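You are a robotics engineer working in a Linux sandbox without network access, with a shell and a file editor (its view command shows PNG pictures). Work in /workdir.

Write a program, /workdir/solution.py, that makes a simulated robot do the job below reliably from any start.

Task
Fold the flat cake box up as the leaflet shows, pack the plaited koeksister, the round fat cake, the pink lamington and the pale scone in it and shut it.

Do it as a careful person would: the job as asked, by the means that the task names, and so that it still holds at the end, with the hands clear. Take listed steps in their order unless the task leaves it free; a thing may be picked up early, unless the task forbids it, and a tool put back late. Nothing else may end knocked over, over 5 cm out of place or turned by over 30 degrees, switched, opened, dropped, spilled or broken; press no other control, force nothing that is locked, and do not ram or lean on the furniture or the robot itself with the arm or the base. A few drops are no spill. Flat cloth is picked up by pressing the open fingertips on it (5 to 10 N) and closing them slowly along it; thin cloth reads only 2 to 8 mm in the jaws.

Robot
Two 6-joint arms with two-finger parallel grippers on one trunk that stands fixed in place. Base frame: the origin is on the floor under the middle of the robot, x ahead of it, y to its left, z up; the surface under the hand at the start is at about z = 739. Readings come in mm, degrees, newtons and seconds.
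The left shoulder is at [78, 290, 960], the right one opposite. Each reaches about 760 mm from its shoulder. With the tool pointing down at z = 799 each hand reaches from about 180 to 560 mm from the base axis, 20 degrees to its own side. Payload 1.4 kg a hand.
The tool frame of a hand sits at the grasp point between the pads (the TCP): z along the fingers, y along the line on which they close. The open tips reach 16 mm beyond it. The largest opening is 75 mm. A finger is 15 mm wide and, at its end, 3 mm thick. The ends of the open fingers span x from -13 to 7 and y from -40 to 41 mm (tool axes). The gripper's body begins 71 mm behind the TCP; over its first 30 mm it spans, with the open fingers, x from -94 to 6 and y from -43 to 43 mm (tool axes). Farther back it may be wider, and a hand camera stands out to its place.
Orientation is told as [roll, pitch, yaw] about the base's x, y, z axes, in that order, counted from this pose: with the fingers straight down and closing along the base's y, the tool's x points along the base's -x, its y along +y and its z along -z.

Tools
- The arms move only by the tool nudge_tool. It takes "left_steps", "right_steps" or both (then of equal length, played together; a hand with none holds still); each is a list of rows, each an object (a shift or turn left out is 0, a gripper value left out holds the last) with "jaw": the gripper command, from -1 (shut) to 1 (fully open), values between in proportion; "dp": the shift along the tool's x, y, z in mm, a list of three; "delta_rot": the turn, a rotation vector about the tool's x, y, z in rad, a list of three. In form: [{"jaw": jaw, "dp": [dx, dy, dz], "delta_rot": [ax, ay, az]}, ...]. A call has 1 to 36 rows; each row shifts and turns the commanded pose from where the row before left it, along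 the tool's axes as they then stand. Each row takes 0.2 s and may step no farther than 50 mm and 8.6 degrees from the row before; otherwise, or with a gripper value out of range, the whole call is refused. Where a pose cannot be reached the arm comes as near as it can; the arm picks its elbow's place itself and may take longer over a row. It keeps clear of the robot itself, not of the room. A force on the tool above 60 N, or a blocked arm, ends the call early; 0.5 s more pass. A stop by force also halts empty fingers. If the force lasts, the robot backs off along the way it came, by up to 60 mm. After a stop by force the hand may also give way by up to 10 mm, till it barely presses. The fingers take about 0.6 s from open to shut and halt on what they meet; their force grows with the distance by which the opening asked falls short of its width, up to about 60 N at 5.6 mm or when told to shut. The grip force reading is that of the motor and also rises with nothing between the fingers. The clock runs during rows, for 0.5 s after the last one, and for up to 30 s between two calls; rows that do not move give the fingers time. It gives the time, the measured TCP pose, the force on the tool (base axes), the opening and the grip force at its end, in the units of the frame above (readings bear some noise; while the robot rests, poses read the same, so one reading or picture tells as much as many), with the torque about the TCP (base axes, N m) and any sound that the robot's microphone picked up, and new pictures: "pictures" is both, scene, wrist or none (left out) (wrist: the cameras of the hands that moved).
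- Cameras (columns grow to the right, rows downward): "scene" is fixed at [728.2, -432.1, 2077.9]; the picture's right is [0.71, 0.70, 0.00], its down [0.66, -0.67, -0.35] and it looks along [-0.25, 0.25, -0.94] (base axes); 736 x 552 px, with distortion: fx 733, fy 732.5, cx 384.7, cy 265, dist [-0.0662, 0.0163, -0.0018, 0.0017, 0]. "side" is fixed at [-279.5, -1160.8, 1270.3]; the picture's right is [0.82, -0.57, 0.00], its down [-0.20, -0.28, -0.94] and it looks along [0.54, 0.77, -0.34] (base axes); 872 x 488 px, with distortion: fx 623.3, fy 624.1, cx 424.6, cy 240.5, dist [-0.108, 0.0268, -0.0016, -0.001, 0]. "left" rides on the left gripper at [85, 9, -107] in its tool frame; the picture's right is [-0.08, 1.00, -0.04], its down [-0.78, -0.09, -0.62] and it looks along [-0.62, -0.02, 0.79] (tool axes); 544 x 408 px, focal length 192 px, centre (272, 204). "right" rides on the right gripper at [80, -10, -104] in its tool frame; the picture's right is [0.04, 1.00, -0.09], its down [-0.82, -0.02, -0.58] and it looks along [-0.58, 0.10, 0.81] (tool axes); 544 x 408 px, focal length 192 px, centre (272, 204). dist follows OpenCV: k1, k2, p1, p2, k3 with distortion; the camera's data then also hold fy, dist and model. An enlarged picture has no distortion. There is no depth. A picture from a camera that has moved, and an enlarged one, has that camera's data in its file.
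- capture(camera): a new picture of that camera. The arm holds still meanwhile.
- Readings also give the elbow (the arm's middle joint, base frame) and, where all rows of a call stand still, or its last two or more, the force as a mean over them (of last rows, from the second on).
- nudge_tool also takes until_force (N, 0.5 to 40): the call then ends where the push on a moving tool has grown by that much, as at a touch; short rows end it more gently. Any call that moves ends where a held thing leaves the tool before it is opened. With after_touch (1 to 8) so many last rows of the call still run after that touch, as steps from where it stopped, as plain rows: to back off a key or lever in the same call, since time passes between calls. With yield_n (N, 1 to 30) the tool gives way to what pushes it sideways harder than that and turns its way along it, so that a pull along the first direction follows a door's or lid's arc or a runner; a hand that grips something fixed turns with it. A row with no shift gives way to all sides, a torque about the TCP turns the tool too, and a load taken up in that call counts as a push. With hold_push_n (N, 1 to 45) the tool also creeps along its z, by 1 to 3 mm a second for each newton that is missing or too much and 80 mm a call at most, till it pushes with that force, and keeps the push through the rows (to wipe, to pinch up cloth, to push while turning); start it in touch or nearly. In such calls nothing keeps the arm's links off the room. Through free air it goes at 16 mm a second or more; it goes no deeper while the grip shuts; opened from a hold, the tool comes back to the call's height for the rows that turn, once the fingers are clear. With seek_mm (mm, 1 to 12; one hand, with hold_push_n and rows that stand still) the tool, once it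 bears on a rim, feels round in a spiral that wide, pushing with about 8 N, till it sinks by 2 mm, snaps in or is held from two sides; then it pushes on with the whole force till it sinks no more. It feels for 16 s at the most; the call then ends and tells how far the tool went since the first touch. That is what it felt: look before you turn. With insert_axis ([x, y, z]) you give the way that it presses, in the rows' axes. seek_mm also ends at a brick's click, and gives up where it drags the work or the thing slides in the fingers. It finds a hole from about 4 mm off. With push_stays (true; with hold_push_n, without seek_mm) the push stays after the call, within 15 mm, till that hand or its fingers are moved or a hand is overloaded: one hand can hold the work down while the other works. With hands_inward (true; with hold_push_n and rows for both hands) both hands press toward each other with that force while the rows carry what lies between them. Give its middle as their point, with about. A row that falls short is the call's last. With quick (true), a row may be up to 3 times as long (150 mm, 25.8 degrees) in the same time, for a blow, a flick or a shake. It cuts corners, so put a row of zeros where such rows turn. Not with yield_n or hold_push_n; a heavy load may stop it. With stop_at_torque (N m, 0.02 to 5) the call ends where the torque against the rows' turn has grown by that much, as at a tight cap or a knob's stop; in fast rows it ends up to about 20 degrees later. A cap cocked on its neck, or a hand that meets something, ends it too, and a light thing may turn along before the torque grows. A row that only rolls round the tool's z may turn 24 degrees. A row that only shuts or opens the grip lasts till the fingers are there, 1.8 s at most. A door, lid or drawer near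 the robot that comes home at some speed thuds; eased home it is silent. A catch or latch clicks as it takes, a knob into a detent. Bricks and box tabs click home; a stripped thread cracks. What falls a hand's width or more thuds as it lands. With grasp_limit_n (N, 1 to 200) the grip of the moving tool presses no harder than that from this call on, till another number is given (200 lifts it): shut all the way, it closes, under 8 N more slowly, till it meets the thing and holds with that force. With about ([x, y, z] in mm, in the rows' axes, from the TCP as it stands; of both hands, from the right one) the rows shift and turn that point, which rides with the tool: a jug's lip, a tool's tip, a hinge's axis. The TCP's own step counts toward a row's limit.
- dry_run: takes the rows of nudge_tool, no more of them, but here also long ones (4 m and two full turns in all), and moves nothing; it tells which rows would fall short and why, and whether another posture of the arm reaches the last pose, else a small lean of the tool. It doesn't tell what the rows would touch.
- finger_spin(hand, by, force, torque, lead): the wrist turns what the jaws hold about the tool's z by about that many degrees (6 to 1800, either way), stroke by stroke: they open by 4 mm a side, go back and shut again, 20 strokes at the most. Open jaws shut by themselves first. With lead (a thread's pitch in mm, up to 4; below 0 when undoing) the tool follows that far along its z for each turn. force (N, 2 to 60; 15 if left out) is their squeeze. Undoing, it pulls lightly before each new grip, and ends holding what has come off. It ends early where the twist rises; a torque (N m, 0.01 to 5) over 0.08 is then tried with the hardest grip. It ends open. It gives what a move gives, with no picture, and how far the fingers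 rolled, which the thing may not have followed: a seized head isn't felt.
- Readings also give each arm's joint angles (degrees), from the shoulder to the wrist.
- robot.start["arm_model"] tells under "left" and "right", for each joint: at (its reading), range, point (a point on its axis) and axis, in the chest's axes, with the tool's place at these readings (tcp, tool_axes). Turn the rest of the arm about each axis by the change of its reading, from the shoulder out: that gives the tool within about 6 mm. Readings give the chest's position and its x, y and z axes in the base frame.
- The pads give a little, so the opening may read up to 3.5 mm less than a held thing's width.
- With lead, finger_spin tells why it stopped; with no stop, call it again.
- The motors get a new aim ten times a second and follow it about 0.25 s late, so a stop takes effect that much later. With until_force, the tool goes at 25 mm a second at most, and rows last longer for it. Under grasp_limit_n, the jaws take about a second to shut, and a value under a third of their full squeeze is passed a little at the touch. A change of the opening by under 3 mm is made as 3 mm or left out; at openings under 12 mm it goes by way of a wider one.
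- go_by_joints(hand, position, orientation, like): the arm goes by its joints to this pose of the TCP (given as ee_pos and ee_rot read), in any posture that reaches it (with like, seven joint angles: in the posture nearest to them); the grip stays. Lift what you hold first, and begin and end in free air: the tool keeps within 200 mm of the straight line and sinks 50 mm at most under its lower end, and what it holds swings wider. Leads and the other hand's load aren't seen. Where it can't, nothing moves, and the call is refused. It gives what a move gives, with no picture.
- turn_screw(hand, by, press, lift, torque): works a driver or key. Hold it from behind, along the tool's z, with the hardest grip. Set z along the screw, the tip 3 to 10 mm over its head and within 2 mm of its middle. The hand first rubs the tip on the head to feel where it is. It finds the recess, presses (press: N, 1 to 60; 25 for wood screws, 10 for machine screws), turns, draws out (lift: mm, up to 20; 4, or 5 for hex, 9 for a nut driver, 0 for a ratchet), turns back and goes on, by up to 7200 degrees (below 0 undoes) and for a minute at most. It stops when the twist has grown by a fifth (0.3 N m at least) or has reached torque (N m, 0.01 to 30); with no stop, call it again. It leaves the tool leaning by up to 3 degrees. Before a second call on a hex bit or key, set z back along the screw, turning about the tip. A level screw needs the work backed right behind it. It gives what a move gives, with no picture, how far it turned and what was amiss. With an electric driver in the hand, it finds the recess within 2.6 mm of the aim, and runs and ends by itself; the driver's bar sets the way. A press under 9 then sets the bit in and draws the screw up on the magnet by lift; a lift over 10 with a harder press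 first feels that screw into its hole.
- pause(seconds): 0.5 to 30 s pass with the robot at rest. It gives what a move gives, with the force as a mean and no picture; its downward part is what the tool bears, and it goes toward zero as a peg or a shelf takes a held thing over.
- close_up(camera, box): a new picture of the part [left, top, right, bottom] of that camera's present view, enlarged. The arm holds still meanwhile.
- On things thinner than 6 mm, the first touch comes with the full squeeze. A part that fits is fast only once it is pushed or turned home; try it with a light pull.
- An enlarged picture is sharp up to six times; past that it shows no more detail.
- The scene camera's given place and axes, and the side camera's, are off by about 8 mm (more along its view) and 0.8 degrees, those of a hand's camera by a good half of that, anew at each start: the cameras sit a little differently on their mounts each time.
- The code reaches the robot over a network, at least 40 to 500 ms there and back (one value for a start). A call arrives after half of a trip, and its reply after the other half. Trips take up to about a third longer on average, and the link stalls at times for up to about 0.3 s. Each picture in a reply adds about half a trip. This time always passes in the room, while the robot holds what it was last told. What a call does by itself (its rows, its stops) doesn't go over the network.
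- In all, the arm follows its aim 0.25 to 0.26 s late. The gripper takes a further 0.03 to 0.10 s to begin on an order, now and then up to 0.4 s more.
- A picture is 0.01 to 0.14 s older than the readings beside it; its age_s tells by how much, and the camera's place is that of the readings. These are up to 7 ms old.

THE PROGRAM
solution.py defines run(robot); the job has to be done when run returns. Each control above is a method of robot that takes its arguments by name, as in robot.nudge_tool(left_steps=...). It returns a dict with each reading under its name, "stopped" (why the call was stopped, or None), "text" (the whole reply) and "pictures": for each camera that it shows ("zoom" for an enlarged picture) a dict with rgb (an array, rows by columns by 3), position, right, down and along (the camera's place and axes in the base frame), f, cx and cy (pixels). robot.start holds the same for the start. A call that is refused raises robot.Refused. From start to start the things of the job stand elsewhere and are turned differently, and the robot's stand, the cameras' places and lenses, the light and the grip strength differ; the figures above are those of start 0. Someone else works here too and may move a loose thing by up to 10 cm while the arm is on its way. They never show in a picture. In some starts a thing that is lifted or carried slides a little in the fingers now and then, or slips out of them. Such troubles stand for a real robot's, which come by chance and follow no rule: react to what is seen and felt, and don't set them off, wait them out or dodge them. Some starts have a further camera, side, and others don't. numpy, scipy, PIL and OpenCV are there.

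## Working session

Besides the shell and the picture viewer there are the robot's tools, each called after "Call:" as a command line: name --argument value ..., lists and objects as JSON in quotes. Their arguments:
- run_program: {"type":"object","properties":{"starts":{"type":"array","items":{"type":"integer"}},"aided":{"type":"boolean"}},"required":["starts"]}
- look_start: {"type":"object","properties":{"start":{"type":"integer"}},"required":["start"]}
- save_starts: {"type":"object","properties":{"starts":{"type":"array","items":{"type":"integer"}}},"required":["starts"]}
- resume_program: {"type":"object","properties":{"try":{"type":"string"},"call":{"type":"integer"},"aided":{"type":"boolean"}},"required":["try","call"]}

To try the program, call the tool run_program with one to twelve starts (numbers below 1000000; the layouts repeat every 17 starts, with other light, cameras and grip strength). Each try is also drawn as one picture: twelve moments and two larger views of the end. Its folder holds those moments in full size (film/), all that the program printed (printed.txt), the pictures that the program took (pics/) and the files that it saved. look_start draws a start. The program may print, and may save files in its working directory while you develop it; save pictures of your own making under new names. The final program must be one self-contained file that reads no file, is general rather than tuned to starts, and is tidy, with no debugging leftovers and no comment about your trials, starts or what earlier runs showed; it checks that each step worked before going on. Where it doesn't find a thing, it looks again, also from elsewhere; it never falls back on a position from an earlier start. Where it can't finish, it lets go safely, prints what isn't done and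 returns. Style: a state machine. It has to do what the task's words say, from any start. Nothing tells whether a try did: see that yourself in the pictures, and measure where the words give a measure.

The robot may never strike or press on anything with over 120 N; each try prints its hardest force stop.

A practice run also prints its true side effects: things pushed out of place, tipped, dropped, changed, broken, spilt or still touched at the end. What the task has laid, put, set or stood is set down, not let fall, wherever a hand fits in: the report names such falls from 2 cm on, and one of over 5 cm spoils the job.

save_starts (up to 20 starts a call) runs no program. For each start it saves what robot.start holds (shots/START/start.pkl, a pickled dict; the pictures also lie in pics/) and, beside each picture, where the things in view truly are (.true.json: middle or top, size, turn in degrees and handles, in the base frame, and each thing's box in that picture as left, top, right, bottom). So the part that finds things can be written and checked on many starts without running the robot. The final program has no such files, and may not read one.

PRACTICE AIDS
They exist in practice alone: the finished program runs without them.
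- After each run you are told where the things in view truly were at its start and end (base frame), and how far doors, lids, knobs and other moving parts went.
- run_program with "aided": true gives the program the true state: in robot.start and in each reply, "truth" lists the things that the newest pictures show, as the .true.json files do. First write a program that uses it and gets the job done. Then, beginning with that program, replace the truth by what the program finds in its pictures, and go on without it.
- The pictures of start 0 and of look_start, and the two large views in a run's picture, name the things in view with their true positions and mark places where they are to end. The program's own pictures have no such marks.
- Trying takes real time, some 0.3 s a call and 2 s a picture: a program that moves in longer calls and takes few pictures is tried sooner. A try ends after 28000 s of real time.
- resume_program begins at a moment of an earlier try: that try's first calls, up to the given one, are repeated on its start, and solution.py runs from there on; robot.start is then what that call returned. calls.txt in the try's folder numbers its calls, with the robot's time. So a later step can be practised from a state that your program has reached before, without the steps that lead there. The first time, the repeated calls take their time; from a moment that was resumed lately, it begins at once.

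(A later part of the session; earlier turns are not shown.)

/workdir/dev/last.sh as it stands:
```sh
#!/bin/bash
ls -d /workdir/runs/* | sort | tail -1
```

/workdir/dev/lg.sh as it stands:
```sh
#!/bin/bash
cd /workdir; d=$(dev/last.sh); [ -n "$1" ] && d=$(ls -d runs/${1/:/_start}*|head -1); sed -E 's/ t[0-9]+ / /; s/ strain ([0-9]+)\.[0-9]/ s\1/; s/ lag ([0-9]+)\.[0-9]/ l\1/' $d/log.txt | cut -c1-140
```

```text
truly, at the start (base frame, mm): flat cake box middle [473.0, -204.0, 741.0], turned 153.0 degrees; plaited koeksister middle [720.0, 63.0, 753.0], turned -69.0 degrees; flat cake box inside top [473.0, -206.0, 742.0], turned 153.0 degrees; round fat cake middle [653.0, 80.0, 757.0], turned 106.0 degrees; pink lamington middle [593.0, 143.0, 758.0], turned -46.0 degrees; pale scone middle [519.0, 159.0, 756.0], turned -23.0 degrees; flat cake box right side middle [373.0, -154.0, 741.0], turned to 0.0 degrees (shut 90.0, open 0.0); flat cake box right back ear middle [325.0, -249.0, 741.0], turned to 0.0 degrees (shut 90.0, open 0.0); flat cake box right front ear middle [422.0, -58.0, 741.0], turned to -0.0 degrees (shut 90.0, open 0.0); flat cake box back wall middle [425.0, -300.0, 741.0], turned to -0.0 degrees (shut 90.0, open 0.0); flat cake box front wall middle [522.0, -108.0, 741.0], turned to -0.0 degrees (shut 90.0, open 0.0); flat cake box right lid wing middle [287.0, -349.0, 741.0], turned to 0.0 degrees (shut 90.0, open 0.0); flat cake box wall top middle [534.0, -83.0, 741.0], turned to -0.0 degrees (shut 90.0, open 0.0); flat cake box lid middle [379.0, -391.0, 741.0], turned to 0.0 degrees (shut 90.0, open 0.0); flat cake box inner wall middle [547.0, -57.0, 741.0], turned to -0.0 degrees (shut 90.0, open 0.0); flat cake box left side middle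 [574.0, -255.0, 741.0], turned to -0.0 degrees (shut 90.0, open 0.0)
truly, at the end (base frame, mm): flat cake box middle [422.0, -56.0, 741.0], turned -172.0 degrees; plaited koeksister middle [391.0, -33.0, 752.0], turned 8.0 degrees; flat cake box inside top [422.0, -57.0, 742.0], turned -172.0 degrees; round fat cake middle [389.0, -98.0, 756.0], turned -3.0 degrees; pink lamington middle [467.0, -23.0, 756.0], turned 3.0 degrees; pale scone middle [464.0, -88.0, 755.0], turned -5.0 degrees; flat cake box right lid wing middle [351.0, -143.0, 855.0], turned to 88.4 degrees (shut 90.0, open 0.0); flat cake box lid middle [435.0, -151.0, 856.0], turned to 50.5 degrees (shut 90.0, open 0.0); flat cake box lid flap middle [430.0, -116.0, 938.0], turned to 57.4 degrees (shut 90.0, open 0.0); flat cake box right back ear middle [375.0, -141.0, 766.0], turned to 90.5 degrees (shut 90.0, open 0.0); flat cake box wall top middle [411.0, 22.0, 792.0], turned to 79.3 degrees (shut 90.0, open 0.0); flat cake box right front ear middle [355.0, 14.0, 766.0], turned to 89.6 degrees (shut 90.0, open 0.0); flat cake box front wall middle [411.0, 25.0, 766.0], turned to 89.5 degrees (shut 90.0, open 0.0); flat cake box inner wall middle [412.0, 18.0, 768.0], turned to 99.7 degrees (shut 90.0, open 0.0); flat cake box back wall middle [435.0, -152.0, 761.0], turned to 51.9 degrees (shut 90.0, open 0.0); flat cake box right side middle [336.0, -67.0, 766.0], turned to 90.2 degrees (shut 90.0, open 0.0)
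truly, parts that move: flat cake box right side turns from 90 (shut) to 0 (open) degrees: 0 at the start, 0 to 162.2 on the way, 90.2 at the end; flat cake box right back ear turns from 90 (shut) to 0 (open) degrees: 0 at the start, -78.8 to 157.5 on the way, 90.5 at the end; flat cake box right front ear turns from 90 (shut) to 0 (open) degrees: -0 at the start, -78.8 to 157.6 on the way, 89.6 at the end; flat cake box back wall turns from 90 (shut) to 0 (open) degrees: -0 at the start, -0.6 to 90.6 on the way, 51.9 at the end; flat cake box front wall turns from 90 (shut) to 0 (open) degrees: -0 at the start, -1 to 91.1 on the way, 89.5 at the end; flat cake box right lid wing turns from 90 (shut) to 0 (open) degrees: 0 at the start, 0 to 156.1 on the way, 88.4 at the end; flat cake box wall top turns from 90 (shut) to 0 (open) degrees: -0 at the start, -0.5 to 82.7 on the way, 79.3 at the end; flat cake box lid turns from 90 (shut) to 0 (open) degrees: 0 at the start, -0.2 to 83.2 on the way, 50.5 at the end
Trouble in packing the cakes: the round cake isn't in the fingers
Trouble in shutting the lid: the right hand can't get at the far side
Trouble in shutting the lid: the right hand can't get at the far side
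Trouble in shutting the lid: something holds the right hand back
Trouble in shutting the lid: the right hand can't get at the far side
Trouble in shutting the lid: the right hand can't get at the far side
Not done: shutting the lid; seating the lid

start 55555: the program ran to its end; ended at 1273 s after 437 calls; force stops 0; side effects: none; picture: runs/074_start55555/film.png
truly, at the start (base frame, mm): flat cake box middle [425.0, -161.0, 744.0], turned 170.0 degrees; plaited koeksister middle [507.0, 145.0, 756.0], turned 33.0 degrees; flat cake box inside top [425.0, -163.0, 745.0], turned 170.0 degrees; round fat cake middle [321.0, 291.0, 761.0], turned -87.0 degrees; pink lamington middle [374.0, 252.0, 759.0], turned -103.0 degrees; pale scone middle [431.0, 198.0, 760.0], turned -85.0 degrees; enamel cake tray middle [413.0, 222.0, 748.0], turned 43.0 degrees; flat cake box right side middle [315.0, -142.0, 744.0], turned to 0.0 degrees (shut 90.0, open 0.0); flat cake box right front ear middle [333.0, -36.0, 744.0], turned to -0.0 degrees (shut 90.0, open 0.0); flat cake box front wall middle [444.0, -56.0, 744.0], turned to -0.0 degrees (shut 90.0, open 0.0); flat cake box right back ear middle [296.0, -247.0, 744.0], turned to 0.0 degrees (shut 90.0, open 0.0); flat cake box wall top middle [449.0, -27.0, 744.0], turned to -0.0 degrees (shut 90.0, open 0.0); flat cake box inner wall middle [453.0, 1.0, 744.0], turned to -0.0 degrees (shut 90.0, open 0.0); flat cake box back wall middle [407.0, -267.0, 744.0], turned to -0.0 degrees (shut 90.0, open 0.0); flat cake box left side middle [536.0, -181.0, 744.0], turned to 0.0 degrees (shut 90.0, open 0.0); flat cake box left front ear middle [554.0, -75.0, 744.0], turned to -0.0 degrees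 (shut 90.0, open 0.0)
truly, at the end (base frame, mm): flat cake box middle [416.0, -247.0, 744.0], turned -179.0 degrees; plaited koeksister middle [507.0, 145.0, 756.0], turned 33.0 degrees; flat cake box inside top [416.0, -249.0, 745.0], turned -179.0 degrees; round fat cake middle [321.0, 291.0, 761.0], turned -87.0 degrees; pink lamington middle [374.0, 252.0, 759.0], turned -103.0 degrees; pale scone middle [431.0, 198.0, 760.0], turned -85.0 degrees; flat cake box right back ear middle [315.0, -350.0, 769.0], turned to -37.7 degrees (shut 90.0, open 0.0); flat cake box right lid wing middle [319.0, -462.0, 744.0], turned to 0.1 degrees (shut 90.0, open 0.0); flat cake box right side middle [330.0, -249.0, 769.0], turned to 90.6 degrees (shut 90.0, open 0.0); flat cake box lid middle [421.0, -457.0, 744.0], turned to 0.0 degrees (shut 90.0, open 0.0); flat cake box back wall middle [419.0, -355.0, 744.0], turned to -0.0 degrees (shut 90.0, open 0.0); enamel cake tray middle [413.0, 222.0, 748.0], turned 43.0 degrees; flat cake box lid flap middle [423.0, -554.0, 744.0], turned to 0.0 degrees (shut 90.0, open 0.0); flat cake box right front ear middle [310.0, -148.0, 769.0], turned to -37.2 degrees (shut 90.0, open 0.0); flat cake box left lid wing middle [522.0, -458.0, 744.0], turned to 0.1 degrees (shut 90.0, open 0.0); flat cake box left back ear middle [530.0, -352.0, 744.0], turned to 0.4 degrees (shut 90.0, open 0.0)
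truly, parts that move: flat cake box right side turns from 90 (shut) to 0 (open) degrees: 0 at the start, 0 to 158.4 on the way, 90.6 at the end; flat cake box right front ear turns from 90 (shut) to 0 (open) degrees: -0 at the start, -70.4 to -0 on the way, -37.2 at the end; flat cake box front wall turns from 90 (shut) to 0 (open) degrees: -0 at the start, -0 to 0.4 on the way, 0.1 at the end; flat cake box right back ear turns from 90 (shut) to 0 (open) degrees: 0 at the start, -70.4 to 0 on the way, -37.7 at the end; flat cake box wall top turns from 90 (shut) to 0 (open) degrees: -0 at the start, -0.1 to -0 on the way, -0.1 at the end; flat cake box inner wall turns from 90 (shut) to 0 (open) degrees: -0 at the start, -0 to -0 on the way, -0 at the end; flat cake box back wall turns from 90 (shut) to 0 (open) degrees: -0 at the start, -0.2 to 0.2 on the way, -0 at the end; flat cake box left side turns from 90 (shut) to 0 (open) degrees: 0 at the start, 0 to 3.2 on the way, -0 at the end
Not done: standing the sides up; turning the ears in; locking the front wall; folding the lid's wings; folding the flap and raising the back wall; packing the cakes; putting the tray back; shutting the lid; seating the lid
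```

```bash
cd /workdir
for s in 10 6 4321 7; do echo "--- $s"; dev/lg.sh 074:$s | awk '/== put_tray_back /{f=1} f' | awk '{print} /TROUBLE (something|the right arm)/{exit}' | cut -c1-140 | sed 's/#[0-9]* //; s/\[ */[/g; s/  */ /g' | tail -n +2 | tr '\n' ';' | cut -c1-1900; echo; done
```

```text
--- 10
stance front 14.0 [0. 81.5 0. ] [-9.4 0. -3.4];l[8 79 80] F[0 0 1] w2;l[6 80 57] F[2 0 9] w2;stance back 14.0 [0. -81.5 0. ] [8.7 -0. -5. ];r[-253 -179 483] F[1 0 2] w4 !right hand out of reach, approached as far as the arm can: row 6 (row 6: the arm;r[-254 -173 481] F[0 0 1] w4;TROUBLE the right arm fell short;

--- 6
place [416.4 -156.7 744.3] -4.0;stance near side 14.0 [-86.5 0. 0. ] [-9.4 0. -3.4];r[-85 4 83] F[-2 -1 1] w44;r[-87 5 37] F[-2 -3 3] w44;r[-86 4 35] F[0 0 1] w2 g52 |432,-139 y-5;r[-86 5 35] F[2 1 -1] w2 g53 |417,-142 y-4;r[-85 6 84] F[-1 0 -3] w44;r[-185 -104 262] F[1 1 -1] w74;l[-182 283 181] F[1 0 1] w74;see q0.53 3s;== shut1 681 cpu 241.0;stance front 14.0 [0. 81.5 0. ] [-9.4 0. -3.4];l[5 81 78] F[2 0 1] w3;l[3 84 51] F[-1 1 8] w3 g2;stance back 14.0 [0. -81.5 0. ] [8.7 -0. -5. ];r[-17 -270 64] F[0 1 -2] w3;r[5 -234 49] F[1 -3 -2] w3;r[5 -222 66] F[3 -8 -6] w3 |417,-141 y-4 B31 s3 l1;r[7 -184 114] F[2 -4 -2] w3 |418,-135 y-5 B48 L2 s3 l1;r[6 -163 114] F[2 -4 -2] w40 |420,-123 y-4 B59 L5 s4 l3;r[2 -136 92] F[1 -3 1] w75 B70 L7 s4 l1;r[-2 -112 80] F[0 -3 2] w75 |422,-122 y-3 B80 s3 l1;r[-4 -99 74] F[0 -3 2] w75 |423,-122 y-2 B87 s3 l0;r[-4 -91 72] F[1 -5 5] w75 |424,-121 y-1 B90 L8 s4 l1;r[-10 -90 67] F[0 -2 -1] w75 |428,-120 y1 TILT2 L12 s7 l3;r[-10 -88 50] F[0 -3 -5] w75 |429,-117 y2 TILT14 L4 s11 l4;r[-12 -91 47] F[0 -5 -3] w75 |432,-114 y4 TILT17 L2 fBE90 s19 l9;r[-14 -97 49] F[-1 -8 2] w74 |437,-110 y7 TILT15 s35 l17;r[-16 -102 50] F[-1 -1 -1] w75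 |440,-109 y9 TILT15 B86;TROUBLE something holds the right hand back;

--- 4321
stance front 14.0 [0. 81.5 0. ] [-9.4 0. -3.4];l[8 82 78] F[-1 1 1] w2;l[4 84 53] F[0 0 6] w2;stance back 14.0 [0. -81.5 0. ] [8.7 -0. -5. ];r[-22 -266 69] F[1 -2 -1] w4;r[3 -232 58] F[2 -7 -3] w4;r[3 -216 73] F[2 -4 -2] w4 B34 s1 l0;r[3 -177 112] F[2 -5 -3] w4 B50 L2 s2 l3;r[5 -142 115] F[2 -2 -1] w40 B66 L5 s2 l2;r[3 -114 91] F[0 -2 1] w74 B79 L7 s2 l1;r[5 -91 81] F[0 -1 1] w74 B90 fBE90 s3 l1;r[6 -80 75] F[1 -4 2] w74 L16 s6 l3;r[6 -69 72] F[1 -3 2] w74 L28 s7 l2;r[6 -65 70] F[-3 -3 0] w74 L36 s9 l1;r[6 -62 68] F[-1 -2 -5] w74 L44 s11 l1;r[7 -66 70] F[0 -1 -2] w74 |421,-96 y-2 s9 l6;r[7 -62 66] F[-5 -1 3] w74 L52 s10 l5;r[7 -61 64] F[0 -1 3] w74 g1 L58 s12 l4;r[8 -62 64] F[-1 0 3] w74 s14 l3;l[-1 119 66] F[2 0 -1] w2 |426,-105 y-4 L63;l[-161 312 197] F[3 -2 3] w75;see q0.48 2s;stance front 14.0 [-0. 81.5 0. ] [-9.4 0. -3.4];l[7 90 144] F[-2 2 1] w32;l[5 76 126] F[0 1 2] w32 s2 l1;l[4 68 114] F[-2 2 1] w32 Fl64 s3 l2;l[4 64 107] F[-4 2 2] w32 |427,-106 y-4 B89 L65 Fl75 s4 l1;l[4 61 103] F[1 1 1] w32 B85 L71 Fl76 s4 l1;l[5 62 97] F[-9 5 2] w32 |428,-110 y-4 L73 Fl77 nBE90 s4 l2;l[5 62 93] F[2 0 1] w32 L74 s6 l2;l[5 63 85] F[1 2 3] w32 |428,-111 y-4 B86 L77 Fl78 s8 l2;l[4 63 80] F[1 1 4] w32 |428,-111 y-5 L78 s9 l3;l[4 63 80] F[-1 4 7] w32 |428,-112 y-5 s16 l9;r[2 -51 54] F[-4 -7 4] w74 B87 L77 Fl80 s12 l9;r[1 -49 57] F[-4 -11 8] w74 B90 L74 Fl84 s17 l8;r[0 -49 58] F[-7 -15 15] w74 |434,-109 y-4 s23 l7;l[5 64 81] F[0 6 10] w32 g4 s30 l11;l[4 65 81] F[-6 7 8] w32 g4 nBE91 s37 l11;l[5 65 80] F[1 1 4] w32 g2 |435,-105 y-3 L74 Fl82 nBE93 fBE92 s42 l11;l[6 76 63] F[5 -4 -2] w32 |420,-72 y7 L82 Fl62 fBE90 s7 l32;r[-4 -78 48] F[0 0 0] w74 s3 l4;r[-4 -78 49] F[-2 -1 -3] w74 s2 l2;r[-4 -79 50] F[-4 -2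 4] w74 |422,-70 y7 Fl61 s4 l1;r[-4 -78 50] F[-5 -3 5] w74 |423,-70 y7 L83 Fl56 s7 l3;t1557;r[-6 -94 89] F[-2 1 -2] w74;r[-210 -127 192] F[1 0 0] w74;l[-151 237 196] F[2 -2 0] w75

--- 7
stance front 14.0 [0. 81.5 0. ] [-9.4 0. -3.4];l[4 81 75] F[1 1 4] w2;l[4 81 56] F[1 1 10] w2;stance back 14.0 [-0. -81.5 0. ] [8.7 -0. -5. ];r[-17 -267 72] F[-1 -1 0] w3;r[6 -231 58] F[0 -5 -2] w3;r[5 -218 75] F[4 -5 -3] w3 B33 s1 l1;r[6 -176 115] F[3 -3 -2] w3 B51 L2 s1 l0;r[5 -143 114] F[2 -3 -1] w40 B66 L5 s2 l1;r[4 -116 92] F[0 -3 1] w75 B79 L7 s2 l0;r[5 -91 80] F[-1 -2 2] w75 B90 fBE90 s2 l0;r[7 -81 75] F[0 -6 5] w75 L16 s5 l3;r[6 -70 71] F[1 -3 0] w75 L28 s6 l1;r[6 -66 69] F[3 -3 -4] w75 L36 s7 l1;r[6 -63 67] F[5 -3 -4] w75 L45 s8 l2;r[5 -57 66] F[5 -7 -3] w75 L52 s8 l1;r[5 -55 64] F[-1 -2 -3] w75 L59 s8 l1;r[6 -52 60] F[4 -4 -4] w75 L66 s8 l1;r[6 -52 60] F[5 -3 -3] w75 s8 l1;l[4 122 65] F[2 -2 -1] w2;l[-152 277 268] F[2 0 0] w75;see q0.48 4s POSE[-0. 4.4 0.1];stance front 14.0 [0. 81.5 0. ] [-9.4 0. -3.4];l[4 92 135] F[-1 1 0] w32;l[6 77 121] F[1 0 2] w32 s0 l2;l[6 70 108] F[0 2 0] w32 Fl62 s1 l1;l[5 67 105] F[-2 3 1] w32 Fl70 s3 l1;l[6 64 99] F[-1 2 0] w32 L68 Fl78 s4 l2;l[6 61 95] F[-1 3 1] w32 B88 L70 Fl83 s6 l1;l[6 60 91] F[0 3 4] w32 B86 L73 s7 l1;l[5 60 83] F[-2 3 2] w32 L77 Fl84 nBE90 s8 l1;l[5 60 82] F[1 1 6] w32 g1 s7 l5;l[5 58 82] F[-4 7 8] w32 g3 Fl86 s13 l11;(l w32 g3) r[6 -52 57] F[1 -6 -1] w75 s13 l5;(l w32 g2) r[6 -50 59] F[-7 -7 5] w74 B87 L76 Fl88 s19 l7;(l w32 g2) r[6 -47 61] F[-7 -15 16] w74 B91 L73 Fl92 nBE92 fBE92 s24 l8;l[7 60 82] F[-4 9 11] w32 g3 nBE94 fBE93 s23 l11;l[7 60 83] F[1 4 9] w33 g7 nBE95 fBE95 s32 l14;l[10 62 83] F[5 -4 3] w33 g6 nBE106 fBE106 s43 l17;l[-11 113 51] F[-2 2 -5] w32 |408,-111 y3 L79 Fl64 nBE94 fBE94 s5 l43;r[2 -52 53] F[3 -1 -1] w75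 B89 L82 Fl63 nBE93 fBE90 s13 l7;r[1 -54 53] F[0 0 0] w75 B87 L85 Fl56 nBE91 s15 l4;r[1 -54 52] F[-3 -1 7] w75 g1 L87 Fl47 s18 l4;r[2 -53 52] F[-6 -1 10] w75 B89 Fl39 fBE91 s22 l5;t1492;r[1 -67 92] F[-1 0 -4] w75 B82 L61 Fl57 nBE89;r[-133 -77 196] F[2 -1 0] w75 |407,-111 y3 B51 L52;l[
```

```bash
cd /workdir && sed -n '/    def pin_front/,$p' dev/k5_fold.py; sed -n '/^class Place/,/^def /p' dev/k4_scene.py
```

```text
    def pin_front(self, arm):
        """Hold the box on the table by pressing on the top of its doubled wall, clear of the flap's way."""
        def steps(stance):
            return [stance.step(-3, HEIGHT + z, -52, SHUT) for z in (25, 10, 4)] + [stance.step(-3, HEIGHT + 4, -52, SHUT, down=8)]

        stance = self.stance(arm, "front", steps, ((0,), (20, 30, 10)))
        self.room.go(arm, steps(stance)[0], grasp_limit_n=FULL_GRIP)
        self.rig.move(arm, steps(stance)[1:], 10)
        return [steps(stance)[2], stance.step(10, HEIGHT + 9, -52, SHUT), stance.step(40, HEIGHT + 15, -52, SHUT)]

    def lid_fork(self, stance, lid, along=68):
        """The step with one fingertip behind the upright back wall and the other on the lid."""
        y, z = self.on_lid("back", "lid", along, 0, back=90, lid=lid) - (0, 36)
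        return stance.step(0, 36, -np.degrees(np.arctan2(z, -y)), FULL_OPENING, OUTER)

    def lower_lid(self, arm, angle=68.0):
        """Push the lid up with one fingertip and the back wall upright with the other, and roll the lid down."""
        def push(stance, back, lid, along, width=SHUT, off=0.0):
            return stance.step(*self.on_lid("back", "lid", along, off, back=back, lid=lid), -66, width, INNER)

        fork = functools.partial(self.lid_fork, along=62)
        now = self.box.folds["back"], self.box.folds["lid"]
        stance = self.stance(arm, "back", lambda s: [push(s, *now, 105, off=22), push(s, 65, 35, 70, 75), fork(s, 30), fork(s, angle)],
                             ((0,), (30, 20, 40)))
        self.room.go(arm, withdrawn(push(stance, *now, 105, off=22), 45), grasp_limit_n=FULL_GRIP)
        self.rig.move(arm, [push(stance, *now, 105, off=22)], 20)
        self.rig.guide(arm, [push(stance, *np.maximum(now, folds), *rest) for *folds, rest in (
            (0, 0, (100,)), (50, 3, (95,)), (60, 15, (88, 40)), (65, 30, (78, 75)), (72, 40, (68, 75)), (82, 36, (62, 75)))]
                       + [fork(stance, lid) for lid in (32, 40, 48, 55, 62, angle, angle)], 45)
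        self.box.folds.update(back=89.0, lid=angle - 3)
        return stance

    def roll_lid(self, arm, stance, lids):
        self.rig.guide(arm, [self.lid_fork(stance, lid) for lid in lids], 45)
        self.box.folds.update(back=89.0, lid=lids[-1], flap=180.0 - lids[-1])

    def press_home(self, arm, stance, now):
        """Roll the lid right down, hold it there for the creases to set, and leave it."""
        self.roll_lid(arm, stance, np.arange(93, now, -2.8)[::-1])
        self.rig.wait(4)
        self.rig.move(arm, [Step(shifted(arm.pose, up * (Z - 0.4 * self.box.pose[:3, 1]))) for up in (0, 5, 15, 40)], 12)

    def press_again(self, arm):
        """Press down a lid whose flap is in."""
        now = min(88, self.box.folds["back"] + self.box.folds["lid"] - 92)
        stance = self.stance(arm, "back", lambda s: [withdrawn(self.lid_fork(s, now), 50), self.lid_fork(s, 93)], ((0,), (30, 20, 40)))
        self.room.go(arm, withdrawn(self.lid_fork(stance, now), 50), grasp_limit_n=FULL_GRIP)
        self.rig.guide(arm, [withdrawn(self.lid_fork(stance, now), distance) for distance in (15, 5, 0)])
        self.press_home(arm, stance, now)

    def tuck_flap(self, arm):
        """Push the flap in with one fingertip and the lid down with the other, till the flap is behind the front wall."""
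        def fork(stance, y, z):
            return stance.step(y, z, -40, 32, OUTER)

        y, z = self.on_lid("front", "flap", 27, 0)
        stance = self.stance(arm, "front", lambda s: [fork(s, y + 20, z + 24), fork(s, -14, 58)], ((0,), (20, 30, 40)), PANELS)
        self.room.go(arm, fork(stance, y + 20, z + 24), grasp_limit_n=FULL_GRIP)
        way = [(y + 5, z + 6), *np.linspace((y, z), (-16, 84), 5)[1:], (-16.5, 80), (-16, 73), (-15, 65), (-14, 58)]
        self.rig.guide(arm, [fork(stance, *place) for place in way], 45)
        return [fork(stance, *place) for place in ((-9, 58), (-3, 58), (5, 60), (35, 75))]

    def slide(self, arm, name, to):
        """Take a standing wall by its faces and slide the box to a pose."""
        angle = self.box.folds[name]
        held = np.clip(angle, 85, 90)

        def steps(stance):
            hold, carried = (stance.step(-3.4 if name == "front" else 36 * cosd(fold), 38 * sind(angle), held - 90, 44)
                             for fold in (angle, held))
            way = [Step(blend(self.box.pose, to, s) @ inv(self.box.pose) @ carried.pose, 44) for s in (0.33, 0.67, 1)]
            return [above(hold, 45), hold, *way, above(way[-1], 45)]

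        way = steps(self.stance(arm, name, steps, ((0, -30, 30), (20, 10, 30, 0, -10))))
        self.room.go(arm, way[0], grasp_limit_n=FULL_GRIP)
        self.rig.move(arm, way[1:2], 15)
        self.rig.move(arm, [], opening=0, rest=4, grasp_limit_n=40)
        self.rig.move(arm, way[2:-1], 12, 0, rest=2)
        self.rig.move(arm, way[-2:-1] * 3 + way[-1:], opening=44)
        self.box.pose = to
class Place:
    """A pose for the box near the one that the arms like: clear of the fixtures, and well on the table.

    A fingertip that closes on the point pried must not have to climb the table's edge."""

    LEEWAY = np.array([14.0, 45.0, 5.0])

    def __init__(self, box, fixtures, corner, liked, pried):
        self.fixtures, self.corner, self.liked, self.pried = fixtures, corner, liked, pried
        self.rim = apply(inv(box.pose), box.points())
        self.pose = min((shifted(slid(liked + self.LEEWAY * off), box.pose[2, 3] * Z)
                         for off in itertools.product(np.linspace(-2.8, 2.8, 15), repeat=3)), key=self.cost)

    def cost(self, T):
        balls = np.c_[apply(T, self.rim), np.zeros(len(self.rim))]
        inset = apply(inv(self.corner) @ T, [(-SIDE_X, 70, 0), (-SIDE_X, -250, 0), (*self.pried, 0)])[:, 0]
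        lacks = np.array([30 - block_gap(balls, [self.fixtures["tray"]]), 50 - block_gap(balls, [self.fixtures["leaflet"]]),
                          22 - inset[:2].min(), 14 - abs(inset[2] - 4)])
        off = (np.r_[T[:2, 3], bearing(T[:, 0])] - self.liked) / self.LEEWAY
        return off @ off + (np.maximum(lacks, 0) ** 2).sum() / 50

    def suits(self, T):
        return self.cost(T) < self.cost(self.pose) + 4


# ---------------------------------------------------------------- getting to know an arm by its pictures of the flat blank

def tip_corners(width):
```

```bash
cd /workdir; wc -l dev/k*.py; ls dev; ls | head -30
```

```text
   195 dev/k1_geom.py
   294 dev/k2_vision.py
   387 dev/k3_motion.py
   191 dev/k4_scene.py
   262 dev/k4_track.py
   382 dev/k5_fold.py
   191 dev/k6_cakes.py
   309 dev/k7_job.py
  2211 total
a1.py
a2.py
b1.py
cal.pkl
dbg.py
e8.py
ed.py
fake.py
feas.py
grips.py
k1_geom.py
k2_vision.py
k3_motion.py
k4_scene.py
k4_track.py
k5_fold.py
k6_cakes.py
k7_job.py
last.sh
lf.sh
lg.sh
ll.sh
looks.pkl
lr.sh
ls.sh
mk.sh
mkset.py
mont.py
off.py
old
places.py
prys.py
res.py
sv.py
tt.py
tv.py
x4.py
x5.py
x6.py
__pycache__
dev
pics
runs
shots
solution.py
start0
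```

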